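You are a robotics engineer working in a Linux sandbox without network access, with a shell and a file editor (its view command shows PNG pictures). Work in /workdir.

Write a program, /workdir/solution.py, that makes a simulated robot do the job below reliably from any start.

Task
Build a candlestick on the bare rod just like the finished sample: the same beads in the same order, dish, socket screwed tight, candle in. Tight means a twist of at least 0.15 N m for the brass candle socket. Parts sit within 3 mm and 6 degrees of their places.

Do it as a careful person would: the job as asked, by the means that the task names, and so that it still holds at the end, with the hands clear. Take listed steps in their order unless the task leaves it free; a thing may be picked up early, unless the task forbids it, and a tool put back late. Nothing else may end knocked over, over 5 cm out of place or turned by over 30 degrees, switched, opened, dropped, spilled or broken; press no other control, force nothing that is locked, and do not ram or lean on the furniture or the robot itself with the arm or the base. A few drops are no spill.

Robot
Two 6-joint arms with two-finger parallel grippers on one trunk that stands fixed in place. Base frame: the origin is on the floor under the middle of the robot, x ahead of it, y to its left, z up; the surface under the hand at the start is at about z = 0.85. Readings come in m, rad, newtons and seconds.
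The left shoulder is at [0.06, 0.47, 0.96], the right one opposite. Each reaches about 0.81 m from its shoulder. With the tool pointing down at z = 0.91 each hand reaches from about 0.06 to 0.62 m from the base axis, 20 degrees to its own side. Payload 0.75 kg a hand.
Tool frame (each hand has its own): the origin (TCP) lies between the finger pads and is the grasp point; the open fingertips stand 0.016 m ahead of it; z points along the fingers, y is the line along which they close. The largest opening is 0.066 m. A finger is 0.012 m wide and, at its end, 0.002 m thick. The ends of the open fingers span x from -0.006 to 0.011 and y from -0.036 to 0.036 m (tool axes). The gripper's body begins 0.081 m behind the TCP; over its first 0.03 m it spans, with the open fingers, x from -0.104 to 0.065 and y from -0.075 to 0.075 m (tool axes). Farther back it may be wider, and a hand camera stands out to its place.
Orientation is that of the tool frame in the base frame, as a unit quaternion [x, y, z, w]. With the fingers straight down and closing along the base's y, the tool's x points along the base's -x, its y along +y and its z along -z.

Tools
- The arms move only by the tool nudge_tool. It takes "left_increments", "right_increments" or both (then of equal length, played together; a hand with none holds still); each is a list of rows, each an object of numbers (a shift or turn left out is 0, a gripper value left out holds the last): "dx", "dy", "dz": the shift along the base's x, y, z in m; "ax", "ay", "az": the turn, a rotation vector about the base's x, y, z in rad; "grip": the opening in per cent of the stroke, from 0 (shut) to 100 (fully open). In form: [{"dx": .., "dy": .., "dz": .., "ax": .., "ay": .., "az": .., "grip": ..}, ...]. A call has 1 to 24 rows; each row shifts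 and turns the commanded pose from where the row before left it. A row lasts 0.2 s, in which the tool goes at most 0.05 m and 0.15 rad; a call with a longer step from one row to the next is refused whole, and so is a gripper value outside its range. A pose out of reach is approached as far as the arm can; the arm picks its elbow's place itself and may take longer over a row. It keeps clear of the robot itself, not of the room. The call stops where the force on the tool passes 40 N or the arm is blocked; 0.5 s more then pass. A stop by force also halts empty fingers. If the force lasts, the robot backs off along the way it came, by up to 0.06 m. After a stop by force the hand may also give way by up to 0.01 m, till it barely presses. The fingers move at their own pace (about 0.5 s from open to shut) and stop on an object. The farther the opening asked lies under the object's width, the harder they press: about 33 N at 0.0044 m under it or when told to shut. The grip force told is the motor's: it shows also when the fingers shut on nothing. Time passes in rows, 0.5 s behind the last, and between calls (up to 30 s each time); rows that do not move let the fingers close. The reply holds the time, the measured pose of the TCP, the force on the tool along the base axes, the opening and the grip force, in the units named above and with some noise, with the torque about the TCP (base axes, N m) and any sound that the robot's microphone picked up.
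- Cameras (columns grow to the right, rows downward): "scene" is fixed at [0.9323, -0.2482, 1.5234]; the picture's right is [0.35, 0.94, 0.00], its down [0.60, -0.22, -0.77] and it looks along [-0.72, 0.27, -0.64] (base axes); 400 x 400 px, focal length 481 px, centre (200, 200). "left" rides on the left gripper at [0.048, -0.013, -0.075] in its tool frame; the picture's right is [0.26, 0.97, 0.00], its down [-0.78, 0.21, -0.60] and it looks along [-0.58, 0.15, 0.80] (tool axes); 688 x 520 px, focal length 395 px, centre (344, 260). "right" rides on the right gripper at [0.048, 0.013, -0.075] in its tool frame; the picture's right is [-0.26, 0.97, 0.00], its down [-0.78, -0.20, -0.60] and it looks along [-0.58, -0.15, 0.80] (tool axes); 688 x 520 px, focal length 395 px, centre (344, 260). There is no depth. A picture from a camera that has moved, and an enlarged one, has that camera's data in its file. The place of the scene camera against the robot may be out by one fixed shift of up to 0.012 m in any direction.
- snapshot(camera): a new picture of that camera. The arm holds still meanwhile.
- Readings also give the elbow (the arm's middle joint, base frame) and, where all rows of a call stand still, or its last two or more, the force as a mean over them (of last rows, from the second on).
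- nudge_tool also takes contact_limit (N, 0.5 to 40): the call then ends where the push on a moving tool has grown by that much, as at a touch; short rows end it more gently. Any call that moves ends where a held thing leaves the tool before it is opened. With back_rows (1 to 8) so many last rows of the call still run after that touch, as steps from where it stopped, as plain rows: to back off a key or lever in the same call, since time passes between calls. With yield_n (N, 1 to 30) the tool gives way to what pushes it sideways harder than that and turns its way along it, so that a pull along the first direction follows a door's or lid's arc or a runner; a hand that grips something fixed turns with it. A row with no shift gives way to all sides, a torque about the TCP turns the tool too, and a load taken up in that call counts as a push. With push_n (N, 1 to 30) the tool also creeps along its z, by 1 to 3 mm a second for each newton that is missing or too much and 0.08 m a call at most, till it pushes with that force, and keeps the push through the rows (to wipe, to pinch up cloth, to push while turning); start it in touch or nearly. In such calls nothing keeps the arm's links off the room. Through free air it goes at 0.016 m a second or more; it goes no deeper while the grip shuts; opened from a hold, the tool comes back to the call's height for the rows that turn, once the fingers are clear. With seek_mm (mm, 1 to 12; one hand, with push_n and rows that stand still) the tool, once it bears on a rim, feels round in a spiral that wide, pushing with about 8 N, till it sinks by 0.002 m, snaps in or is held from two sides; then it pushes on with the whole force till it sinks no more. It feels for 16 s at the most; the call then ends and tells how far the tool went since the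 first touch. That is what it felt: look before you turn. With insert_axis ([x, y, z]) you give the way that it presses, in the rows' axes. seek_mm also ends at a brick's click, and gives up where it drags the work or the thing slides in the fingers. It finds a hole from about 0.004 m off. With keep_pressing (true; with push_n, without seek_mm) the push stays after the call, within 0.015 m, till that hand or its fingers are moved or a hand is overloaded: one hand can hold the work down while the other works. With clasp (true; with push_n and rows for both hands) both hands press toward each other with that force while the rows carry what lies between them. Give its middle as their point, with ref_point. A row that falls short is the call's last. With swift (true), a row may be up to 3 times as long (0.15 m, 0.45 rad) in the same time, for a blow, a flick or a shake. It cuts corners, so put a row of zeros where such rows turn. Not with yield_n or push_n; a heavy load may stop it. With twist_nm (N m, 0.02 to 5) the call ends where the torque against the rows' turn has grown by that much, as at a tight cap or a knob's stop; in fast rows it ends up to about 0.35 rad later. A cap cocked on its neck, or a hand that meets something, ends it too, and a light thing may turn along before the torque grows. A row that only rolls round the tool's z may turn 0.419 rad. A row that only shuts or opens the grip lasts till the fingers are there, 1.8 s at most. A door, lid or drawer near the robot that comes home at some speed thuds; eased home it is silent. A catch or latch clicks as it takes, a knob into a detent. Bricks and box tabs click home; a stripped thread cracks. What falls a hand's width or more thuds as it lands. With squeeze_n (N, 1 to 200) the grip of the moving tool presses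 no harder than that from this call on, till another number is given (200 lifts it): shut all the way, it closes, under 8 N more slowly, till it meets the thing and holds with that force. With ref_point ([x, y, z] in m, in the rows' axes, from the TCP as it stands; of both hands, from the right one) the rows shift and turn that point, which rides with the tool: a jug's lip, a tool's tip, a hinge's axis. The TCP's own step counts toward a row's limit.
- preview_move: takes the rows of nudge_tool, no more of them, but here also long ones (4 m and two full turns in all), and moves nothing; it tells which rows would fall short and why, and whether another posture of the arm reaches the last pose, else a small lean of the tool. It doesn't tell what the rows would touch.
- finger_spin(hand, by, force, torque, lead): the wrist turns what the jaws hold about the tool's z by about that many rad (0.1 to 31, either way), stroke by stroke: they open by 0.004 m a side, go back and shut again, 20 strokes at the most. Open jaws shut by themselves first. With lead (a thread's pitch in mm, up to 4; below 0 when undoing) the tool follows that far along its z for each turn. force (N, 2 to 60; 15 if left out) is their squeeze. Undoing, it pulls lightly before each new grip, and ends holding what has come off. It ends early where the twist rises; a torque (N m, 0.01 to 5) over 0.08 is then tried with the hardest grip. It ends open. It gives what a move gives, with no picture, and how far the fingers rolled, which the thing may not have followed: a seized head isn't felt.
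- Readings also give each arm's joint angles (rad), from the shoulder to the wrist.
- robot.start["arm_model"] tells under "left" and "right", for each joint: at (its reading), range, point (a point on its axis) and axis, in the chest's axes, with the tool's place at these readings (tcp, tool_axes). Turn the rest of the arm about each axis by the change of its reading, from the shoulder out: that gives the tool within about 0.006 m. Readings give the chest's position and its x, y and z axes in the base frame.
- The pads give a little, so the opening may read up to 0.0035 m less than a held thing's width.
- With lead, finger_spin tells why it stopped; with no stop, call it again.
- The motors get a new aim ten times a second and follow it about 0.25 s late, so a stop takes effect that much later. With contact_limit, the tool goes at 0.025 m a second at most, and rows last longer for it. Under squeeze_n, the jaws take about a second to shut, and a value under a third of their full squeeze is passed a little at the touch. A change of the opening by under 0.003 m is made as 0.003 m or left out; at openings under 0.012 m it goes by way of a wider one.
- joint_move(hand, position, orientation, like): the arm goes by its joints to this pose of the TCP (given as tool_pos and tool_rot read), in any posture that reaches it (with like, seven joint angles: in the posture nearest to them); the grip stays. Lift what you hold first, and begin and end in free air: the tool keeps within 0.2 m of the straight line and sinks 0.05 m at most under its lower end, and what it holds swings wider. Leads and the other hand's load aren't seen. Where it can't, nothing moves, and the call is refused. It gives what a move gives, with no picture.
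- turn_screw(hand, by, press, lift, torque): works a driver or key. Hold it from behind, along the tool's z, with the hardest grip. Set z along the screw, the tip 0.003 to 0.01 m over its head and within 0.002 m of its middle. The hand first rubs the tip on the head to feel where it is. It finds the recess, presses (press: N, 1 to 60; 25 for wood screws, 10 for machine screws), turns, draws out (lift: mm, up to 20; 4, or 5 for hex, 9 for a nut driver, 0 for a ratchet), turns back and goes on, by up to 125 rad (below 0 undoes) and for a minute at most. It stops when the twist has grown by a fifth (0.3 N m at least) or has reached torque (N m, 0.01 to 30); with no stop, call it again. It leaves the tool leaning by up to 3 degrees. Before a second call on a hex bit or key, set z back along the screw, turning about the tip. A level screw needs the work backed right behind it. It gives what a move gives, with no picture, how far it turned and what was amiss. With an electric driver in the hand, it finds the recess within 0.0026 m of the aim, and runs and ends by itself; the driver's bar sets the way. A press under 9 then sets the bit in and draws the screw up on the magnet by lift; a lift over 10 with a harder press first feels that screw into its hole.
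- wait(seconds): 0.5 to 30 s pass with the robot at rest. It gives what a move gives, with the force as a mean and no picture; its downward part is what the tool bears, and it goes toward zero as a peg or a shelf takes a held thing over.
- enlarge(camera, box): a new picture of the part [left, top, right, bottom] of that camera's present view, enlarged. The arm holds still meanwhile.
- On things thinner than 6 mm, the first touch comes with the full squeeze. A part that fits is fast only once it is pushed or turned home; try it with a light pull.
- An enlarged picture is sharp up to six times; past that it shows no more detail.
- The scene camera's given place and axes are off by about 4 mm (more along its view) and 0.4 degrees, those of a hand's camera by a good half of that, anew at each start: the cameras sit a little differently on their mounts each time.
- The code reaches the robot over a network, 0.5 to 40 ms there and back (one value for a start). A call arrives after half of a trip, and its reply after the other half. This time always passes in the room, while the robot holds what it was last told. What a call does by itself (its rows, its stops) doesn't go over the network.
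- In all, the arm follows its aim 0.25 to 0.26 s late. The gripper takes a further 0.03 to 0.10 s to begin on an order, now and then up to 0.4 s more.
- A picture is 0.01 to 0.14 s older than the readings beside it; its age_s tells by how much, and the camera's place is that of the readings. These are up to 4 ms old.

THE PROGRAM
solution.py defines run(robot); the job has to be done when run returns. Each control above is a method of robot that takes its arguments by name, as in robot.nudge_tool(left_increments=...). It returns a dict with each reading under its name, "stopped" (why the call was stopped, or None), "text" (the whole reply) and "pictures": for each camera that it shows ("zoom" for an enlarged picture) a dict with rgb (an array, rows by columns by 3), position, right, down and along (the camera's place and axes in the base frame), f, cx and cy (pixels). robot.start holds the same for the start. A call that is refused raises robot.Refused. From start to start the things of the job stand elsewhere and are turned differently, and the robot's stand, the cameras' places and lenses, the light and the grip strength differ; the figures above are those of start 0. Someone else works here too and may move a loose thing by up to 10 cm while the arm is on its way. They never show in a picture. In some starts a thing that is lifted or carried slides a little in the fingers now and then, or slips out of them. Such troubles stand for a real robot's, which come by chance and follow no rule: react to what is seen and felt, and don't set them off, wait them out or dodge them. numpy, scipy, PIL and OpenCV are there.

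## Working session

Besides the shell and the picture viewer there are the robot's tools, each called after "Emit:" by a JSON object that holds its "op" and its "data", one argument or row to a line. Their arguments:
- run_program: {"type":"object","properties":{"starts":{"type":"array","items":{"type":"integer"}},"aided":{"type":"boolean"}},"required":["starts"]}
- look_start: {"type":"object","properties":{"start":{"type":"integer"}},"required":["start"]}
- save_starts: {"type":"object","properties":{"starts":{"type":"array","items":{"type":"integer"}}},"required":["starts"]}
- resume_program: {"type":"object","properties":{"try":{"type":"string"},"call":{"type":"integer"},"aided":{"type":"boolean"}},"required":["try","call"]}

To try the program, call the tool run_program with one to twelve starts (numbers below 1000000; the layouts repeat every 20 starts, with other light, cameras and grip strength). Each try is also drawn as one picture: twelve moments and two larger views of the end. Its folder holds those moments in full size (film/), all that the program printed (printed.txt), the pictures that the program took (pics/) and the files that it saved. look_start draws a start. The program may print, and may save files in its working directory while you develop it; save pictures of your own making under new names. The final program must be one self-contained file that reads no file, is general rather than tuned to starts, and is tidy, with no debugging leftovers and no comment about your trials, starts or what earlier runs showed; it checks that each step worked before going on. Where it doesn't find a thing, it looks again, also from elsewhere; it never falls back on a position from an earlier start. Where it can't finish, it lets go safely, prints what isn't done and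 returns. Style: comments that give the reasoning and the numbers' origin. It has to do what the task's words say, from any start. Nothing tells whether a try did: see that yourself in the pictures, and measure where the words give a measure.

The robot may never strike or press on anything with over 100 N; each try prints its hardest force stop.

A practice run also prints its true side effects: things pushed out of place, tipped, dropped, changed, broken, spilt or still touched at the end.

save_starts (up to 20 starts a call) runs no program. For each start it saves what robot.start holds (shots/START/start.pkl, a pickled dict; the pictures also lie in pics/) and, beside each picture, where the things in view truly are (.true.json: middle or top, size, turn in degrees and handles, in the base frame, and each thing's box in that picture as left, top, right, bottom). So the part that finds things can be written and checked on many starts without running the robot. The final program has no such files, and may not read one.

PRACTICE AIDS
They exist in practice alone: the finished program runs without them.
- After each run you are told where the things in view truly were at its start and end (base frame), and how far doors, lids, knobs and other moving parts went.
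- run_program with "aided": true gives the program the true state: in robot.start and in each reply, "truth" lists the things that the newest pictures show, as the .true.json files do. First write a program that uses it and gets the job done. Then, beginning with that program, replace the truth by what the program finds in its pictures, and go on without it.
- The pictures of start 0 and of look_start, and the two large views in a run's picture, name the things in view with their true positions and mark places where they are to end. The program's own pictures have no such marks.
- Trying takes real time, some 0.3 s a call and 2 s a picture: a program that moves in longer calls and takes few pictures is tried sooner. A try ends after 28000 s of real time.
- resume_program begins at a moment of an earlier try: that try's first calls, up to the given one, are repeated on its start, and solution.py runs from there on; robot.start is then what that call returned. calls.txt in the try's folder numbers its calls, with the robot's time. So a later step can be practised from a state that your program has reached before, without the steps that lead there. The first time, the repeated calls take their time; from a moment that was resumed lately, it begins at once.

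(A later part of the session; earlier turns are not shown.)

```bash
cd /workdir; ls; ls dev src runs; cat src/p1_parts.py src/p2_vision.py
```

```text
__pycache__
dev
pics
runs
shots
solution.py
src
start0
dev:
a1.py
a2.py
a3.py
a4.py
a5.py
a6.py
a7.py
base.py
col.py
dv.py
e1.py
e2.py
e3.py
e4.py
e5.py
fits.pkl
kin.py
lst.py
lst.txt
m.png
mk.sh
mont.py
rec.py
sc0.png
sc1.png
show.sh

runs:
002_start0
003_start0
004_start0
005_start0
006_start0
007_start5
008_start10
008_start17
008_start3
008_start5

src:
p1_parts.py
p2_vision.py
p3_arm.py
p4_plan.py
import itertools

import cv2
import numpy as np
from scipy.optimize import least_squares
from scipy.spatial.transform import Rotation

MM = 0.001
UP = np.array([0.0, 0.0, 1.0])
TABLE = 0.85                    # the surface's height, from the robot's description
HANDS = ("left", "right")


# ----------------------------------------------------------------------------------------
# The parts: all are solids of revolution. Sizes in mm, measured in close-up pictures.
# ----------------------------------------------------------------------------------------

class Shape:
    """A convex solid of revolution whose origin is the middle of its axis."""

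    def __init__(self, profile, rings=(), grip=None):
        profile = np.array(profile, float) * MM
        self.height = profile[:, 1].max()
        self.radius = profile[:, 0].max()
        self.profile = profile - [0, self.height / 2]
        # Sharp circles inside the outline: (radius, height, face they lie on, is a hole).
        self.rings = [(r * MM, z * MM - self.height / 2, face, hole) for r, z, face, hole in rings]
        # Height over its bottom at which the fingers take it.
        self.grip = self.height / 2 if grip is None else grip * MM


def rounded(radius, height, bulge, reach=90.0):
    """Profile whose side is an elliptic arc that stands out by `bulge`."""
    a = np.radians(np.linspace(-reach, reach, 17))
    return np.c_[radius - bulge * (1 - np.cos(a)), height / 2 * (1 + np.sin(a) / np.sin(a[-1]))]


def bead(profile, grip=None):
    top = max(z for _, z in profile)
    return Shape(profile, [(3.6, top, 1, True), (3.6, 0, -1, True)], grip)


BALL = bead(rounded(15.5, 26, 15.5, 60))
RING = bead(rounded(24.5, 15, 7.5))
SHAPES = {
    "teal": bead([(25, 0), (25, 8), (12.5, 20)], grip=4.5),
    "yellow": BALL, "green": BALL, "blue": BALL,
    "purple": RING, "red": RING,
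    "pink": bead([(17, 0), (17, 21)]),
    "black": bead([(22, 0), (23.5, 1.5), (23.5, 10.5), (22, 12)]),
    "orange": bead([(12, 0), (22, 6), (22, 14), (12, 20)]),
    "dish": Shape([(27, 0), (28, 1), (28, 9.4)], [(3.6, 3, 1, False), (25, 9.4, 1, False)]),
    "socket": Shape([(9, 0), (14, 7), (14, 30)], grip=20),
    "candle": Shape([(9.5, 0), (10.5, 1), (10.5, 62), (8, 71), (3, 75)], grip=50),
    "foot": Shape([(50, 0), (52, 2), (52, 14), (48, 19), (30, 22)]),
    "rod": Shape([(3, 0), (3, 155), (2, 156)]),
    "cup": Shape([(25, 0), (37, 83)]),
    "block": Shape([(28, 0), (28, 24)]),
}
BEADS = ("teal", "yellow", "green", "blue", "purple", "red", "pink", "black", "orange")

# Colour of each kind once the table is balanced to white: ranges of hue (degrees),
# saturation and brightness, as they appear in sun and shade.
COLOURS = {
    "teal": ((160, 190), (0.22, 1), (0.12, 2)),
    "yellow": ((37, 56), (0.42, 1), (0.45, 2)),
    "green": ((90, 135), (0.2, 1), (0.12, 2)),
    "blue": ((212, 238), (0.28, 1), (0.15, 2)),
    "purple": ((248, 285), (0.18, 1), (0.15, 2)),
    "red": ((-6, 8), (0.35, 1), (0.25, 2)),
    "pink": ((-38, -11), (0.18, 1), (0.3, 2)),
    "orange": ((10, 23.5), (0.45, 1), (0.45, 2)),
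    "black": (None, (0, 0.14), (0.1, 0.52)),
    "dish": ((185, 250), (0.04, 0.2), (0.2, 0.9)),
    "foot": ((185, 250), (0.04, 0.2), (0.25, 0.85)),
    "socket": ((30, 50), (0.55, 1), (0.12, 1.3)),
    "rod": ((30, 52), (0.5, 1), (0.15, 1.3)),
    "candle": ((33, 62), (0.09, 0.33), (0.45, 2)),
    "cup": ((22, 34), (0.3, 0.8), (0.15, 0.95)),
    "block": ((28, 38), (0.33, 0.55), (0.35, 1.0)),
}


def unit(v):
    v = np.asarray(v, float)
    return v / np.maximum(np.linalg.norm(v, axis=-1, keepdims=True), 1e-12)


def turn(rotvec):
    return Rotation.from_rotvec(rotvec).as_matrix()


def rotvec(R):
    return Rotation.from_matrix(R).as_rotvec()


def across(axis):
    """Two unit vectors at right angles to the axis and to each other."""
    e = unit(np.cross(axis, [1, 0, 0] if abs(axis[0]) < 0.9 else [0, 1, 0]))
    return e, np.cross(axis, e)


def angle(a, b):
    return float(np.arccos(np.clip(unit(a) @ unit(b), -1, 1)))


def flat(v):
    """Length of a vector's horizontal part."""
    return float(np.hypot(v[0], v[1]))


# ----------------------------------------------------------------------------------------
# Seeing: colour tells what a thing is, its outline fitted to the edges tells where it is.
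# ----------------------------------------------------------------------------------------

def white_of(rgb):
    """The table's colour in a picture: the brightest fifth of its unsaturated pixels."""
    rgb = rgb.astype(np.float32)
    low, high = rgb.min(2), rgb.max(2)
    plain = (high - low < 0.2 * high) & (high < 253)
    return np.median(rgb[plain & (low >= np.percentile(low[plain], 80))], axis=0)


def within(x, low, high, soft):
    """1 inside a range, falling to 0 over `soft` across each of its ends."""
    return np.clip(np.minimum(x - low, high - x) / soft + 0.5, 0, 1)


def pick(image, pixels):
    """An image's values at fractional pixels (an array of n x m x 2)."""
    pixels = np.asarray(pixels, np.float32)
    return cv2.remap(image, pixels[..., 0], pixels[..., 1], cv2.INTER_LINEAR,
                     borderMode=cv2.BORDER_CONSTANT, borderValue=0)


class View:
    """A picture with its camera; R has the picture's right, down and along as columns."""

    def __init__(self, picture, white, t, R):
        self.t, self.R, self.f = t, R, picture["f"]
        self.centre = np.array([picture["cx"], picture["cy"]]) - 0.5
        self.rgb = cv2.GaussianBlur(picture["rgb"].astype(np.float32) / white, (0, 0), 0.7)
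        self.size = np.array(self.rgb.shape[1::-1])
        self.hsv = cv2.cvtColor(self.rgb, cv2.COLOR_RGB2HSV)
        # Edges are sought in brightness and two colour differences. Colour weighs more,
        # since shadows make edges in brightness alone.
        self.tone = cv2.transform(self.rgb, np.float32([[.33, .33, .33], [1.3, -1.3, 0], [0, 1.3, -1.3]]))
        self.free = np.ones(self.rgb.shape[:2], np.float32)     # 0 where the view is blocked
        self.likeness = {}

    def project(self, points):
        local = (np.asarray(points) - self.t) @ self.R
        return self.centre + self.f * local[..., :2] / np.maximum(local[..., 2:], 0.003)

    def depth(self, point):
        return (point - self.t) @ self.R[:, 2]

    def ray(self, pixel):
        return unit(self.R @ np.r_[(np.asarray(pixel) - self.centre) / self.f, 1])

    def shows(self, point, margin=0.0):
        u = self.project(point)
        return self.depth(point) > 0.02 and bool(np.all((u > margin) & (u < self.size - margin)))

    def block(self, points, margin=0):
        """Marks the convex body spanned by these points as standing in the way."""
        hull = cv2.convexHull(np.clip(self.project(points), -9000, 9000).astype(np.int32))
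        cv2.fillConvexPoly(self.free, hull, 0)
        if margin:
            cv2.polylines(self.free, [hull], True, 0, int(2 * margin) + 1)

    def like(self, kind):
        """How well each pixel's colour suits a kind of thing, from 0 to 1."""
        if kind not in self.likeness:
            hue, sat, val = COLOURS[kind]
            h, s, v = cv2.split(self.hsv)
            p = within(s, sat[0] or -1, sat[1] + (sat[1] == 1), 0.02 + 0.15 * sat[0])
            p *= within(v, *val, 0.08)
            if hue:
                off = (h - np.mean(hue) + 180) % 360 - 180
                p *= within(np.abs(off), -99, np.ptp(hue) / 2, 2 + 0.1 * np.ptp(hue))
            self.likeness[kind] = p.astype(np.float32)
        return self.likeness[kind]


def circles(profile, centre, axis, count=72):
    """Points on the circles (radius, height) around an axis: circles x count x 3."""
    e, g = across(axis)
    a = np.linspace(0, 2 * np.pi, count, endpoint=False)[:, None]
    profile = np.asarray(profile)
    return centre + profile[:, 1, None, None] * axis + profile[:, 0, None, None] * (np.cos(a) * e + np.sin(a) * g)


def border(view, points, count):
    """Evenly spaced points on the outline of a convex body, and its normals in the picture."""
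    u = view.project(points)
    order = cv2.convexHull(u.astype(np.float32), returnPoints=False)[:, 0]
    order = np.r_[order, order[0]]
    sides = np.diff(u[order], axis=0)
    length = np.r_[0, np.cumsum(np.linalg.norm(sides, axis=1))]
    at = (np.arange(count) + 0.5) / count * length[-1]
    i = np.searchsorted(length, at) - 1
    part = ((at - length[i]) / (length[i + 1] - length[i]))[:, None]
    return points[order[i]] * (1 - part) + points[order[i + 1]] * part, unit(sides[i][:, ::-1] * [1, -1])


OUTLINE, HOLE, CREASE = 0, 1, 2


def model_edges(view, shape, centre, axis, inner):
    """Where a shape should show edges: points in space, normals in the picture, sorts."""
    parts = [border(view, circles(shape.profile, centre, axis).reshape(-1, 3), 110) + (OUTLINE,)]
    for r, z, face, hole in shape.rings if inner else ():
        # A circle that is seen from under 9 degrees is too flat to be told from its face.
        if face * unit(view.t - centre - z * axis) @ axis > 0.15:
            ring = circles([(r, z)], centre, axis)[0]
            parts.append(border(view, ring, 24 if r < 0.005 else 40) + (HOLE if hole else CREASE,))
    return (np.vstack([p[0] for p in parts]), np.vstack([p[1] for p in parts]),
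            np.concatenate([np.full(len(p[0]), p[2]) for p in parts]))


def find_edges(view, like, pixels, normals, sorts, reach):
    """For each model point: the offset to the best edge along its normal, and its merit."""
    step = max(0.7, reach / 16)
    n = int(np.ceil(reach / step)) + 5
    t = np.arange(-n, n + 1) * step
    line = pixels[:, None] + t[:, None] * normals[:, None]
    side = normals[:, None, ::-1] * [1.2, -1.2] * step
    tone = (pick(view.tone, line - side) + pick(view.tone, line) + pick(view.tone, line + side)) / 3
    slope = np.gradient(tone, axis=1)
    rise = np.linalg.norm(slope, axis=2) / (0.25 + np.minimum(tone[..., 0], 0.6))
    colour, free = pick(like, line), pick(view.free, line)
    k = np.arange(5, 2 * n - 4)
    inside = (colour[:, k - 3] + colour[:, k - 4] + colour[:, k - 5]) / 3
    outside = (colour[:, k + 3] + colour[:, k + 4] + colour[:, k + 5]) / 3
    suits = np.select([sorts[:, None] == OUTLINE, sorts[:, None] == HOLE],
                      [(0.15 + 0.85 * inside) * (1 - 0.75 * outside),
                       (slope[:, k, 0] > 0) * within(tone[:, k - 3, 0], -1, 0.3, 0.25)], 0.6)
    peak = (rise[:, k] >= rise[:, k - 1]) & (rise[:, k] > rise[:, k + 1])
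    clear = np.minimum(free[:, k - 3], free[:, k + 3]) > 0.99
    merit = rise[:, k] ** 2 / (rise[:, k] ** 2 + 0.03 ** 2) * rise[:, k] ** 0.25 * 1.5 * suits * peak * clear
    best = np.argmax(merit * np.exp(-1.5 * (t[k] / reach) ** 2), axis=1)
    rows = np.arange(len(best))
    a, b, c = (rise[rows, k[best] + d] for d in (-1, 0, 1))
    offset = t[k[best]] + step * np.clip(0.5 * (a - c) / np.minimum(a - 2 * b + c, -1e-9), -0.5, 0.5)
    return offset, np.minimum(merit[rows, best], 1), clear[:, len(k) // 2]


def edge_slopes(view, points, normals, pivot):
    """How far each edge moves along its normal (px) as the body shifts and turns."""
    local = (points - view.t) @ view.R
    pull = np.c_[normals, -np.sum(normals * local[:, :2], 1) / local[:, 2]] * view.f / local[:, 2:]
    pull = pull @ view.R.T
    return np.c_[pull, np.cross(points - pivot, pull)]


class Fit:
    """A thing's pose as fitted in one view, and how well the picture bears it out."""

    def __init__(self, centre, axis, information, support, seen, hole):
        self.centre, self.axis = centre, axis
        self.information = information      # 6 x 6, of shift and turn, from the edges alone
        self.support = support              # share of the visible outline that has its edge
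        self.seen = seen                    # share of the outline that isn't hidden
        self.hole = hole                    # share of the hole's rim that has its edge


def fit_edges(view, like, edges_at, centre, axis, spread, reach):
    """Moves a model till its edges lie on the picture's, in ever narrower searches.

    `spread` is how far the first guess may be off (3 shifts, 3 turns), `reach` the first
    search's width in pixels.
    """
    prior = np.diag(1 / np.asarray(spread, float) ** 2)
    moved = np.zeros(6)
    reaches = [r for r in reach * 0.6 ** np.arange(12) if r > 3.5]
    for reach in reaches[:1] + reaches + [3.5, 3, 3]:
        points, normals, sorts = edges_at(centre, axis, reach)
        offset, merit, seen = find_edges(view, like, view.project(points), normals, sorts, reach)
        slopes = edge_slopes(view, points, normals, centre)
        change = np.zeros(6)
        for width in np.array([1, 0.5, 0.3, 0.22, 0.22]) * reach:
            # Neighbouring points err together, so each counts as good to 2 px at best.
            weight = merit / (1 + ((offset - slopes @ change) / width) ** 2) ** 2 / max(2, reach / 3) ** 2
            information = slopes.T @ (slopes * weight[:, None])
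            change = np.linalg.solve(information + prior, slopes.T @ (weight * offset) - prior @ moved)
        moved += change
        centre, axis = centre + change[:3], turn(change[3:]) @ axis
    hit = (np.abs(offset - slopes @ change) < 1.6) & (merit > 0.04)
    outline, hole = seen & (sorts == OUTLINE), seen & (sorts == HOLE)
    return Fit(centre, axis, information, np.sum(hit & outline) / max(outline.sum(), 8),
               outline.sum() / np.sum(sorts == OUTLINE), np.sum(hit & hole) / max(hole.sum(), 8))


def fit_part(view, kind, centre, axis=UP, shift=0.01, lean=0.002, reach=0.006):
    """Fits a part near a guessed pose; `shift`, `lean` and `reach` tell how far off that may be."""
    shape = SHAPES[kind]
    scale = view.f / max(view.depth(centre), 0.03)

    def edges_at(c, a, width):
        return model_edges(view, shape, c, a, inner=width < 0.004 * scale or width < 4)

    spread = np.r_[np.broadcast_to(shift, 3), [lean] * 3]
    return fit_edges(view, view.like(kind), edges_at, centre, axis, spread, reach * scale)


def colour_match(view, kind, centres, axis=UP):
    """For each place: how well the colour suits inside the part's outline, and just outside."""
    shape = SHAPES[kind]
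    rays = unit(centres - view.t)
    e = unit(np.cross(rays, axis + [1e-6, 0, 0]))
    a = np.linspace(0, 2 * np.pi, 16, endpoint=False)[:, None]
    ways = np.cos(a) * e[:, None] + np.sin(a) * np.cross(rays, e)[:, None]
    along = ways @ axis
    sideways = ways - along[..., None] * axis
    # The body's farthest point in each of these directions lies on its outline.
    r, z = shape.profile[np.argmax(np.linalg.norm(sideways, axis=2)[..., None] * shape.profile[:, 0]
                                   + along[..., None] * shape.profile[:, 1], axis=2)].transpose(2, 0, 1)
    edge = r[..., None] * unit(sideways) + z[..., None] * axis
    means = []
    for offsets in (np.concatenate([0.8 * edge, 0.45 * edge], axis=1), edge + 0.005 * ways):
        u = view.project(centres[:, None] + offsets)
        free = pick(view.free, u)
        means.append((pick(view.like(kind), u) * free).sum(1) / np.maximum(free.sum(1), 0.55 * free.shape[1]))
    return means


def candidates(view, kind, allowed, count=3, axis=UP, height=None):
    """The places on the table where the colours look most like this part, with their scores."""
    shape = SHAPES[kind]
    height = TABLE + shape.height / 2 if height is None else height
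    stride = int(np.clip(view.f / 0.6 * shape.radius / 9, 2, 8))
    near = cv2.dilate(view.like(kind) * view.free, np.ones((5, 5)))
    rows, columns = np.nonzero(near[::stride, ::stride] > 0.4)
    rays = np.c_[(np.c_[columns, rows] * stride - view.centre) / view.f, np.ones(len(rows))] @ view.R.T
    rays = rays[rays[:, 2] < -0.1]
    centres = view.t + rays * ((height - view.t[2]) / rays[:, 2:])
    centres = centres[allowed(centres)]
    centres = centres[::len(centres) // 8000 + 1]
    if not len(centres):
        return []
    inside, outside = colour_match(view, kind, centres, axis)
    score = inside - 0.8 * outside
    found = []
    while len(found) < count and score.max() > 0.15:
        best = np.argmax(score)
        found.append((centres[best], float(score[best])))
        score[np.linalg.norm(centres - centres[best], axis=1) < 1.5 * shape.radius] = 0
    return found
```

```bash
cd /workdir; cat src/p3_arm.py src/p4_plan.py
```

```text
# ----------------------------------------------------------------------------------------
# The arms: geometry, the errors of their readings, and moving against joint friction.
# ----------------------------------------------------------------------------------------

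TIP = 0.016                     # the fingertips stand this far ahead of the TCP
OPEN = 0.066
JOINTS = [0, 1, 3, 4, 5, 6]     # of the seven readings, the third is a dummy
CAMERA_PLACE = {"left": np.array([0.0477, -0.0125, -0.0749]), "right": np.array([0.0477, 0.0125, -0.0749])}
# Half the width of each joint's dead band (rad), measured by moving it to and fro.
DEAD_BAND = np.array([2, 15, 6, 3, 4, 3]) * 0.001


def about(axis, a):
    """Rotation matrices about y (1) or z (2), for an array of angles."""
    i, j = (axis + 1) % 3, (axis + 2) % 3
    R = np.zeros(np.shape(a) + (3, 3))
    R[..., axis, axis] = 1
    R[..., i, i] = R[..., j, j] = np.cos(a)
    R[..., j, i] = np.sin(a)
    R[..., i, j] = -np.sin(a)
    return R


def tool_axes(yaw, tilt):
    """Fingers down and closing level, then tipped by `tilt` toward the heading `yaw`."""
    return about(2, yaw) @ about(1, np.pi - np.asarray(tilt))


def wrap(a):
    return (a + np.pi) % (2 * np.pi) - np.pi


def picture_axes(picture):
    return Rotation.from_matrix(np.c_[picture["right"], picture["down"], picture["along"]]).as_matrix()


def finger_bodies(width):
    """Each finger as two convex bodies (tool frame): from its tip to its knee, and on to its root."""
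    bodies = []
    for side in (-1, 1):
        tip = [(x, y, TIP) for x in (-0.0022, 0.0095) for y in (0, 0.002)]
        knee = [(x, y, -0.040) for x in (-0.022, 0.027) for y in (0.002, 0.025)]
        root = [(x, y, z) for x, z in ((-0.027, -0.055), (0.036, -0.046), (0.036, -0.060), (-0.02, -0.081), (0.02, -0.081))
                for y in (0.002, 0.028)]
        for body in (tip + knee, knee + root):
            bodies.append((np.array(body) + [0, width / 2, 0]) * [1, side, 1])
    return bodies


class Arm:
    """One arm. Its joint angles q are: heading, upper arm's lean, elbow, roll, pitch, roll.

    "Read" poses are those that the motors tell; p and R are the true ones, in the frame in
    which the table is level at TABLE.
    """

    def __init__(self, robot, name):
        self.robot, self.name = robot, name
        start, model = robot.start, robot.start["arm_model"][name]
        chest = np.array(start["chest position"])
        points = np.array(model["point"])[JOINTS] + chest
        tcp = np.array(model["tcp"]) + chest
        self.shoulder = points[1]
        self.links = np.linalg.norm([points[2] - points[1], points[4] - points[2], tcp - points[4]], axis=1)
        q = self.joints_for(tcp, np.array(model["tool_axes"]).T)[0]
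        self.signs = np.sign(np.sum(self.jacobian(q)[3:].T * np.array(model["axis"])[JOINTS], axis=1))
        self.zero = q - self.signs * np.array(model["at"])[JOINTS]
        self.limits = np.sort(self.zero[:, None] + self.signs[:, None] * np.array(model["range"])[JOINTS])

        picture = start["pictures"][name]
        R = Rotation.from_quat(start[name + "_tool_rot"]).as_matrix()
        self.white = white_of(picture["rgb"])
        self.camera_axes = R.T @ picture_axes(picture)
        # The TCP's reading and the camera's place differ by a fixed bias of a millimetre or so.
        self.bias = start[name + "_tool_pos"] - (picture["position"] - R @ CAMERA_PLACE[name])
        self.camera_place = CAMERA_PLACE[name].copy()
        # Joint offsets (6), give under weight (4), camera's turn (3), shoulder's shift (3).
        self.errors = np.zeros(16)

        self.band = DEAD_BAND.copy()
        self.lead = np.zeros(6)         # where each joint's command lies in its dead band
        self.way = np.zeros(6)          # which way each joint last slid
        self.note(start)

    # --- geometry

    def chain(self, q):
        """Elbow, wrist, TCP, and the frames after the forearm, its roll, and at the tool."""
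        q = np.asarray(q)
        heading = about(2, q[..., 0])
        elbow = self.shoulder + self.links[0] * (heading @ about(1, q[..., 1]))[..., 2]
        forearm = heading @ about(1, q[..., 1] + q[..., 2])
        wrist = elbow + self.links[1] * forearm[..., 2]
        rolled = forearm @ about(2, q[..., 3])
        R = rolled @ about(1, q[..., 4]) @ about(2, q[..., 5])
        return elbow, wrist, wrist + self.links[2] * R[..., 2], forearm, rolled, R

    def pose_for(self, q):
        chain = self.chain(q)
        return chain[2], chain[5]

    def jacobian(self, q):
        elbow, wrist, p, forearm, rolled, R = self.chain(q)
        axes = np.array([UP, forearm[:, 1], forearm[:, 1], forearm[:, 2], rolled[:, 1], R[:, 2]])
        return np.vstack([np.cross(axes, p - [self.shoulder, self.shoulder, elbow, wrist, wrist, wrist]).T, axes.T])

    def joints_for(self, p, R):
        """Joint angles (elbow up) for a pose, and the length by which the arm could still stretch."""
        a, b, c = self.links
        d = p - c * R[..., 2] - self.shoulder
        far = np.linalg.norm(d, axis=-1)
        heading = np.arctan2(d[..., 1], d[..., 0])
        bend = np.arccos(np.clip((far ** 2 - a * a - b * b) / (2 * a * b), -1, 1))
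        lean = np.arccos(d[..., 2] / far) - np.arctan2(b * np.sin(bend), a + b * np.cos(bend))
        W = np.swapaxes(about(2, heading) @ about(1, lean + bend), -1, -2) @ R
        return np.stack([heading, lean, bend, np.arctan2(W[..., 1, 2], W[..., 0, 2]),
                         np.arccos(np.clip(W[..., 2, 2], -1, 1)),
                         np.arctan2(W[..., 2, 1], -W[..., 2, 0])], axis=-1), a + b - far

    def joint_errors(self, q, errors):
        """True minus read joint angles: a fixed offset, and a give in step with the weight's torque."""
        elbow, wrist, _, forearm, rolled, R = self.chain(q)
        # The links as point masses (kg), as usual for an arm of this size.
        upper = (0.8, 0.3 * self.shoulder + 0.7 * elbow)
        lower = (0.7, (elbow + wrist) / 2)
        hand = (0.9, wrist + 0.08 * R[..., 2] - 0.015 * R[..., 0])
        torques = [sum(np.sum(np.cross(at - pivot, -9.81 * mass * UP) * axis, -1) for mass, at in masses)
                   for pivot, axis, masses in ((self.shoulder, forearm[..., 1], (upper, lower, hand)),
                                               (elbow, forearm[..., 1], (lower, hand)),
                                               (wrist, forearm[..., 2], (hand,)),
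                                               (wrist, rolled[..., 1], (hand,)))]
        result = np.zeros(np.shape(q)) + errors[:6]
        result[..., 1:5] += np.stack(torques, -1) * errors[6:10]
        return result

    def true_pose(self, p, R, errors=None):
        """Where the tool truly is when it is read at p, R."""
        errors = self.errors if errors is None else errors
        q = self.joints_for(p, R)[0]
        (p0, R0), (p1, R1) = self.pose_for(q), self.pose_for(q + self.joint_errors(q, errors))
        return p + p1 - p0 + errors[13:], R1 @ np.swapaxes(R0, -1, -2) @ R

    def read_joints(self, p, R):
        """The joint readings at which the tool is truly at p, R."""
        true = self.joints_for(p - self.errors[13:], R)[0]
        return true - self.joint_errors(true - self.joint_errors(true, self.errors), self.errors)

    def camera_pose(self, p, R, errors=None):
        """The camera's true place and axes when the tool is read at p, R."""
        errors = self.errors if errors is None else errors
        p, R = self.true_pose(p, R, errors)
        return p + R @ self.camera_place, R @ turn(errors[10:13]) @ self.camera_axes

    # --- readings and pictures

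    def note(self, reply):
        n = self.name
        self.q = self.zero + self.signs * np.array(reply[n + "_joint angles"])[JOINTS]
        self.width = reply[n + "_gripper_width"]
        self.force = np.array(reply.get(n + "_mean force", reply[n + "_ft_force"]))
        self.set_read(reply[n + "_tool_pos"] - self.bias, Rotation.from_quat(reply[n + "_tool_rot"]).as_matrix())
        return reply

    def set_read(self, p, R):
        self.read = p, R
        self.p, self.R = self.true_pose(p, R)

    def heading(self):
        """The tool's present yaw and tilt."""
        yaw = np.arctan2(-self.R[0, 1], self.R[1, 1])
        return yaw, np.arctan2(self.R[:2, 2] @ [np.cos(yaw), np.sin(yaw)], -self.R[2, 2])

    def view_of(self, picture):
        R = picture_axes(picture) @ self.camera_axes.T
        self.set_read(picture["position"] - R @ CAMERA_PLACE[self.name], R)
        view = View(picture, self.white, *self.camera_pose(*self.read))
        view.read = self.read
        for body in finger_bodies(self.width):
            view.block(self.p + body @ self.R.T, view.f * 0.009)
        return view

    def look(self):
        return self.view_of(self.robot.snapshot(camera=self.name)["pictures"][self.name])

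    def look_at(self, points):
        """A picture enlarged till these points just fit into it."""
        picture = self.robot.start["pictures"][self.name]
        box = box_around(picture, *self.camera_pose(*self.read), points)
        return self.view_of(self.robot.enlarge(camera=self.name, box=box)["pictures"]["zoom"])

    # --- moving

    def send(self, rows, **options):
        return self.note(self.robot.nudge_tool(**{self.name + "_increments": rows}, **options))

    def rest(self, seconds=0.5):
        return self.note(self.robot.wait(seconds=seconds))

    def grip(self, width, **options):
        return self.send([{"grip": float(np.clip(100 * width / OPEN, 0, 100))}], **options)

    def follow(self, changes, least=0.0015, **options):
        """Takes the joints through these changes from their present angles, one row each.

        A joint stays put till its command has crossed its dead band, so the command leads
        by that much. Joints that are to move by less than `least` are left alone.
        """
        start = self.q.copy()
        changes = changes * (np.abs(changes).max(axis=0) > least)
        lead, turning_point, commands = self.lead.copy(), np.zeros(6), [self.lead.copy()]
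        for change in np.vstack([changes[1:], changes[-1:]]):
            way = np.sign(change - turning_point) * (np.abs(change - turning_point) > least)
            lead = np.where(way * lead < way * way * self.band, way * self.band, lead)
            turning_point = np.where(way != 0, change, turning_point)
            commands.append(changes[len(commands) - 1] + lead)
        p, R = self.pose_for(self.joints_for(*self.read)[0] + np.array(commands))
        rows = []
        for shift, twist in zip(np.diff(p, axis=0), rotvec(R[1:] @ np.swapaxes(R[:-1], 1, 2))):
            n = int(max(np.linalg.norm(shift) / 0.048, np.linalg.norm(twist) / 0.145)) + 1
            rows += [dict(zip(("dx", "dy", "dz", "ax", "ay", "az"), (np.r_[shift, twist] / n).tolist()))] * n
        for i in range(0, len(rows), 24):
            reply = self.send(rows[i:i + 24], **options)
            if reply["stopped"]:
                self.lead[:], self.way[:] = 0, 0
                return reply
        moved = self.q - start
        self.lead += commands[-1] - commands[0] - moved
        way = np.where(np.abs(changes).max(axis=0) > 0.06, np.sign(lead), np.sign(moved) * (np.abs(moved) > 0.003))
        # A short move that reverses a joint shows how wide its dead band really is.
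        shown = (way * self.way < 0) & (np.abs(changes).max() < 0.06)
        self.band[shown] += 0.25 * (way * self.lead - self.band)[shown]
        self.band = np.clip(self.band, 0.4 * DEAD_BAND, 2 * DEAD_BAND)
        self.lead = np.clip(np.where(way != 0, way * self.band, self.lead), -2 * self.band, 2 * self.band)
        self.way = np.where(way != 0, way, self.way)
        return reply

    def through(self, p, R, **options):
        """Takes the tool through these true poses."""
        return self.follow(wrap(self.read_joints(p, R) - self.joints_for(*self.read)[0]), **options)

    def straight(self, p, R=None, step=0.02, **options):
        """Moves the tool on a straight line, in rows of about `step`."""
        twist = np.zeros(3) if R is None else rotvec(R @ self.R.T)
        n = int(max(np.linalg.norm(p - self.p) / step, np.linalg.norm(twist) / (5 * step))) + 1
        s = np.arange(1, n + 1)[:, None] / n
        return self.through(self.p + s * (p - self.p), turn(s * twist) @ self.R, **options)

    def shift(self, d, step=0.004, **options):
        """A small shift by the three big joints alone: the wrist's joints only move in jerks."""
        change = np.r_[np.linalg.solve(self.jacobian(self.q)[:3, :3], d), 0, 0, 0]
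        n = int(np.linalg.norm(d) / step) + 1
        return self.follow(np.arange(1, n + 1)[:, None] / n * change, least=0.0005, **options)

    def settle(self, p, R, near=0.0015, level=0.012, tries=4):
        """Corrects what a move has left over, till the tool is this near its aim."""
        for _ in range(tries):
            if np.linalg.norm(rotvec(R @ self.R.T)) > level:
                self.straight(p, R, step=0.006)
            elif np.linalg.norm(p - self.p) > near:
                self.shift(p - self.p)
            else:
                break


def box_around(picture, t, R, points):
    """The box of a camera's view, in its own proportions, that holds these points."""
    size = np.array(picture["rgb"].shape[1::-1], float)
    local = (np.reshape(points, (-1, 3)) - t) @ R
    u = [picture["cx"], picture["cy"]] + picture["f"] * local[:, :2] / np.maximum(local[:, 2:], 0.01)
    half = size / 2 * np.clip((np.ptp(u, axis=0) / size).max(), 1 / 6, 1)      # sharp up to six times
    middle = np.clip((u.min(0) + u.max(0)) / 2, half, size - half)
    return np.r_[middle - half, middle + half].round(1).tolist()


# ----------------------------------------------------------------------------------------
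# Keeping clear: the room is a list of upright cylinders (x, y, radius, top), the hand a
# cloud of points, the arm's links a row of balls. A pose is (x, y, z, yaw, tilt).
# ----------------------------------------------------------------------------------------

def grid(xs, ys, zs):
    return np.array(list(itertools.product(xs, ys, zs)), float)


def hand_points(width):
    """Points over the gripper's surface, some 12 mm apart (tool frame)."""
    points = [grid(np.linspace(-0.036, 0.036, 6), np.linspace(-0.075, 0.075, 11), (-0.081, -0.11)),     # rail
              grid((-0.104, -0.084, -0.064), (-0.025, 0, 0.025), (-0.081, -0.11, -0.14)),               # block
              grid((0.042, 0.065), (-0.025, 0, 0.025), (-0.068, -0.095))]                               # camera
    for body in finger_bodies(width)[::2]:
        for s in (0, 0.15, 0.3, 0.5, 0.75, 1, 1.25):
            corners = body[:4] + s * (body[4:] - body[:4])
            points += [corners, (corners[:2] + corners[2:]) / 2]
    for body in finger_bodies(width)[1::2]:
        points.append(body[4:])
    return np.vstack(points)


def gap_to(points, cylinders):
    """Distance from each set of points (n x m x 3) to the nearest cylinder."""
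    if not len(cylinders):
        return np.full(len(points), 1.0)
    x, y, radius, top = np.array(cylinders, np.float32).T
    points = points.astype(np.float32)[..., None]
    beside = np.hypot(points[..., 0, :] - x, points[..., 1, :] - y) - radius
    above = points[..., 2, :] - top
    gap = np.hypot(np.maximum(beside, 0), np.maximum(above, 0)) + np.minimum(np.maximum(beside, above), 0)
    return gap.min(axis=(1, 2))


def reach_margin(arm, poses):
    """How much reach each pose leaves (m; below 0 there is none), a joint's last 0.1 rad as 0.01 m."""
    poses = np.atleast_2d(poses)
    q, stretch = arm.joints_for(poses[:, :3], tool_axes(poses[:, 3], poses[:, 4]))
    room = np.minimum(q - arm.limits[:, 0], arm.limits[:, 1] - q)[:, [0, 1, 3, 4, 5]].min(axis=1)
    # The wrist must not come near straight, where its two rolls whirl round.
    return np.min([stretch, 0.1 * room + 0.002, 0.1 * (q[:, 4] - 0.3)], axis=0)


def clearance(arm, poses, cloud, cylinders):
    """The least distance from hand, load and arm to the things on the table, for each pose."""
    poses = np.atleast_2d(poses)
    R = tool_axes(poses[:, 3], poses[:, 4])
    elbow, wrist, tcp = arm.chain(arm.joints_for(poses[:, :3], R)[0])[:3]
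    s = np.linspace(0, 1, 7)[:, None]
    balls = np.concatenate([elbow[:, None] + s * (wrist - elbow)[:, None],
                            wrist[:, None] + s[1:3] * 1.2 * (tcp - wrist)[:, None]], axis=1)
    return np.minimum(gap_to(poses[:, None, :3] + cloud @ np.swapaxes(R, 1, 2), cylinders),
                      gap_to(balls, cylinders) - 0.045)


def between(corners, step):
    """Poses along the legs between corners, the first left out; a radian counts as 0.25 m."""
    poses = []
    for a, b in zip(corners[:-1], corners[1:]):
        n = int(max(np.linalg.norm((b - a)[:3]), 0.25 * np.linalg.norm((b - a)[3:])) / step) + 1
        poses.append(a + np.arange(1, n + 1)[:, None] / n * (b - a))
    return np.vstack(poses)


def find_way(arm, start, goal, cloud, cylinders):
    """The corners of a short way between two poses that keeps clear of all things, or None."""
    ends = np.array([start, goal])
    end_gaps = clearance(arm, ends, cloud, cylinders)
    end_reach = reach_margin(arm, ends).min()

    def fits(corners):
        poses = between(corners, 0.012)
        if reach_margin(arm, poses).min() < min(0.008, end_reach - 0.002):
            return False
        # 25 mm covers what the arm trails and sags on its way. An end may lie nearer to a
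        # thing than that; from there the room has to grow with the distance.
        away = np.linalg.norm(poses[:, None, :3] - ends[:, :3], axis=2)
        need = np.minimum(0.025, (end_gaps - 0.002 + 0.25 * np.maximum(away - 0.012, 0)).min(axis=1))
        lowest = min(start[2], goal[2], TABLE + 0.09) - 0.001
        return poses[:, 2].min() > lowest and np.all(clearance(arm, poses, cloud, cylinders) > need)

    def raised(pose, z, back):
        return np.r_[pose[:2] + back * unit((arm.shoulder - pose[:3])[:2]), max(z, pose[2]), pose[3:]]

    ways = [[start, goal]]
    for z in TABLE + np.array([0.09, 0.13, 0.17, 0.21, 0.25, 0.30]):
        for back in (0, 0.06):
            a, b = raised(start, z, back), raised(goal, z, back)
            ways += [[start, a, goal], [start, b, goal], [start, a, b, goal]]
    random = np.random.default_rng(0)
    for _ in range(500):
        via = (start + goal) / 2 + random.normal(size=5) * [0.09, 0.12, 0.06, 0.4, 0.15]
        via[2] = max(via[2], TABLE + 0.1)
        a, b = (raised(end, end[2] + random.choice([0, 0.05, 0.1]), random.choice([0, 0, 0.05])) for end in ends)
        ways.append([start, a, via, b, goal])
    ways.sort(key=lambda way: np.linalg.norm(np.diff(way, axis=0) * [1, 1, 1, 0.1, 0.1], axis=1).sum() + 0.02 * len(way))
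    return next((way for way in ways if fits(way)), None)


def travel(arm, way):
    """Goes along a way at 0.12 m/s, slower into each corner so that the lagging arm doesn't cut it."""
    poses = []
    for a, b in zip(way[:-1], way[1:]):
        leg = between([a, b], 0.024)
        last = leg[-2] if len(leg) > 1 else a
        if np.abs(b - a).max() > 1e-6:
            poses += [leg[:-1], last + np.array([[0.55], [0.87], [1]]) * (b - last)]
    if not poses:
        return None
    poses = np.vstack(poses)
    return arm.through(poses[:, :3], tool_axes(poses[:, 3], poses[:, 4]))["stopped"]
```

```bash
cd /workdir; cat dev/mk.sh dev/rec.py dev/dv.py dev/e5.py dev/mont.py; ls runs/008_start3 runs/008_start3/pics | head -80
```

```text
#!/bin/bash
cd /workdir; cat src/p*.py dev/rec.py "$@" > solution.py; python3 -m py_compile solution.py


# ---- development only: records every call
import pickle as _pk
class Rec:
    def __init__(s,r):
        s._r=r; s.start=r.start; s.Refused=r.Refused; s.log=[]; s.truth={}; s.n=0; s._t(r.start); s.clock=0
    def _t(s,r):
        K={'teal':'teal','yellow':'yellow','green':'green','blue':'blue ball','purple':'purple','red':'red ring','pink':'pink','black':'black disc','orange':'orange','dish':'drip dish','socket':'socket','candle':'cream candle','foot':'candlestick foot','sample':'sample','block':'candle block'}
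        for t in r.get('truth') or []:
            for k,n in K.items():
                if n in t['name'] and 'centre' in t: s.truth[k]=t
            if 'cup' in t['name']: s.truth['cup%d'%round(t['centre'][1]*20)]=t
    def __getattr__(s,name):
        f=getattr(s._r,name)
        def g(**k):
            r=f(**k); s._t(r); s.n+=1; s.clock=r.get('clock',s.clock)
            d={a:b for a,b in r.items() if a!='pictures'}; d.update(call=name,args=k,n=s.n)
            if r.get('pictures'): d['pics']={c:{a:b for a,b in p.items() if a!='rgb'} for c,p in r['pictures'].items()}
            s.log.append(d); return r
        return g
    def save(s,**k): _pk.dump(dict(log=s.log,start=s.start,**k),open('log.pkl','wb'))
import sys,glob,json,pickle,os
import numpy as np,cv2
np.set_printoptions(precision=1,suppress=True,linewidth=220)
for _f in sorted(glob.glob('/workdir/src/p*.py')): exec(compile(open(_f).read(),_f,'exec'))
def load(f):
    p={k:(np.array(v) if isinstance(v,list) else v) for k,v in json.load(open(f[:-4]+'.json')).items()}
    p['rgb']=cv2.imread(f)[...,::-1].copy(); return p
def nview(p,white):
    R=Rotation.from_matrix(np.c_[p['right'],p['down'],p['along']]).as_matrix()
    v=View(p,white,np.array(p['position']),R); v.img=p['rgb'].copy(); return v
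def draw(v,kind,c,a,col=(255,0,0),img=None):
    X,N,S=model_edges(v,SHAPES[kind] if isinstance(kind,str) else kind,c,a,True)
    for u in v.project(X): cv2.circle(v.img if img is None else img,tuple(np.clip(u*16,-1e6,1e6).astype(int)),14,col,-1,cv2.LINE_AA,4)
def sheet(ims,cols,w,name='/workdir/dev/m.png',labels=None):
    ims=[cv2.resize(i,(w,int(i.shape[0]*w/i.shape[1])),interpolation=cv2.INTER_AREA if i.shape[1]>w else cv2.INTER_CUBIC) for i in ims]
    h=max(i.shape[0] for i in ims); m=np.zeros((h*((len(ims)+cols-1)//cols),w*cols,3),np.uint8)
    for k,i in enumerate(ims):
        if labels: cv2.putText(i,str(labels[k]),(3,13),0,0.45,(0,0,0),3); cv2.putText(i,str(labels[k]),(3,13),0,0.45,(255,255,0),1)
        m[h*(k//cols):h*(k//cols)+i.shape[0],w*(k%cols):w*(k%cols+1)]=i
    cv2.imwrite(name,m[...,::-1])
KEY={'teal':'teal','yellow':'yellow','green':'green','blue':'blue ball','purple':'purple','red':'red ring','pink':'pink','black':'black disc','orange':'orange','dish':'drip dish','socket':'socket','candle':'cream candle','foot':'candlestick foot','sample':'sample','block':'candle block'}
def truth_of(things):
    T={}
    for t in things:
        for k,n in KEY.items():
            if n in t['name'] and 'centre' in t: T[k]=np.array(t['centre'])
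    return T
def shot_truth(s):
    th=[]
    for c in('scene','left','right'): th+=json.load(open(f'/workdir/shots/{s%20}/pics/000_{c}.true.json'))['things']
    return truth_of(th)
def run(robot):
    robot=Rec(robot); np.set_printoptions(precision=1,suppress=True,linewidth=200)
    try:
        arms={h:Arm(robot,h) for h in HANDS}; T=robot.truth
        cyl=[]
        for k,t in T.items():
            x,y,_=t['centre']; top=t['foot_top_z'][1]
            if k=='foot': cyl+=[(x,y,.052,.872),(x,y,.008,top)]
            elif k=='sample': cyl+=[(x,y,.052,.872),(x,y,.028,1.025),(x,y,.014,top)]
            else: cyl.append((x,y,t['size'][0]/2,top))
        cloud=hand_points(OPEN); rng=np.random.default_rng(1)
        def go(a,g):
            w=find_way(a,np.r_[a.p,a.heading()],np.array(g,float),cloud,cyl)
            if w is None: print('no way',g); return False
            s=travel(a,w); R=tool_axes(g[3],g[4]); e0=(a.p-g[:3])*1e3; r0=rotvec(a.R@R.T)*1e3; n=robot.n
            a.settle(np.array(g[:3]),R,near=0.0007,tries=6)
            print(a.name,len(w),s,e0,r0,'->',robot.n-n,(a.p-g[:3])*1e3,rotvec(a.R@R.T)*1e3,'band',a.band*1e3)
            a.rest(); return True
        park={'left':[0.21,0.36,1.10,-0.4,0],'right':[0.23,-0.38,1.10,0.4,0]}
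        for h in HANDS: go(arms[h],park[h])
        sc=robot.start['pictures']['scene']
        for k,t in T.items():
            if k in SHAPES or k=='cup0':
                c=np.array(t['centre'])
                if k=='foot': c[2]=0.86
                robot.enlarge(camera='scene',box=box_around(sc,sc['position'],picture_axes(sc),c+grid(*[(-.03,.03)]*3)*(1.4 if k in('foot','cup0') else 1))); robot.log[-1]['kind']=k
        for h,sg in(('left',1),('right',-1)):
            a=arms[h]; n=0
            while n<12:
                g=np.array([rng.uniform(.26,.45),sg*rng.uniform(-.03,.33),rng.uniform(.93,1.1),0,rng.choice([0,.3,.6])])
                g[3]=np.arctan2(*(g[:3]-a.shoulder)[1::-1])+rng.uniform(-.7,.7)
                if reach_margin(a,g)[0]<0.015 or clearance(a,g,cloud,cyl)[0]<0.035: continue
                R=tool_axes(g[3],g[4]); C=R@a.camera_axes; t=g[:3]+R@a.camera_place
                loc=(np.array([T[k]['centre'] for k in BEADS if k in T])-t)@C; u=loc[:,:2]/loc[:,2:]*395+[344,260]
                vis=(loc[:,2]>0)&(u[:,1]>25)&(u[:,0]>30)&(u[:,0]<660)&((u[:,1]<130)|((abs(u[:,0]-344)<100)&(u[:,1]<480)))
                if vis.sum()<3: continue
                if go(a,g): a.look(); n+=1
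            go(a,park[h])
    finally: robot.save()
import sys
from PIL import Image, ImageDraw
out,cols,w=sys.argv[1],int(sys.argv[2]),int(sys.argv[3]); fs=sys.argv[4:]
ims=[Image.open(f).convert('RGB') for f in fs]
ims=[i.resize((w,int(i.height*w/i.width)),Image.LANCZOS) for i in ims]
h=max(i.height for i in ims)
m=Image.new('RGB',(cols*w,h*((len(ims)+cols-1)//cols)))
for k,(i,f) in enumerate(zip(ims,fs)):
    ImageDraw.Draw(i).text((3,3),f.split('/')[-1][:-4],fill=(255,255,0))
    m.paste(i,(w*(k%cols),h*(k//cols)))
m.save(out)
runs/008_start3:
calls.txt
film
film.png
log.pkl
pics
printed.txt
solution.py

runs/008_start3/pics:
000_left.json
000_left.png
000_right.json
000_right.png
000_scene.json
000_scene.png
012_zoom.json
012_zoom.png
013_zoom.json
013_zoom.png
014_zoom.json
014_zoom.png
015_zoom.json
015_zoom.png
016_zoom.json
016_zoom.png
017_zoom.json
017_zoom.png
018_zoom.json
018_zoom.png
019_zoom.json
019_zoom.png
020_zoom.json
020_zoom.png
021_zoom.json
021_zoom.png
022_zoom.json
022_zoom.png
023_zoom.json
023_zoom.png
024_zoom.json
024_zoom.png
025_zoom.json
025_zoom.png
035_left.json
035_left.png
046_left.json
046_left.png
056_left.json
056_left.png
067_left.json
067_left.png
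075_left.json
075_left.png
085_left.json
085_left.png
096_left.json
096_left.png
106_left.json
106_left.png
117_left.json
117_left.png
122_left.json
122_left.png
133_left.json
133_left.png
143_left.json
143_left.png
160_right.json
160_right.png
170_right.json
170_right.png
179_right.json
179_right.png
187_right.json
187_right.png
197_right.json
197_right.png
207_right.json
207_right.png
```

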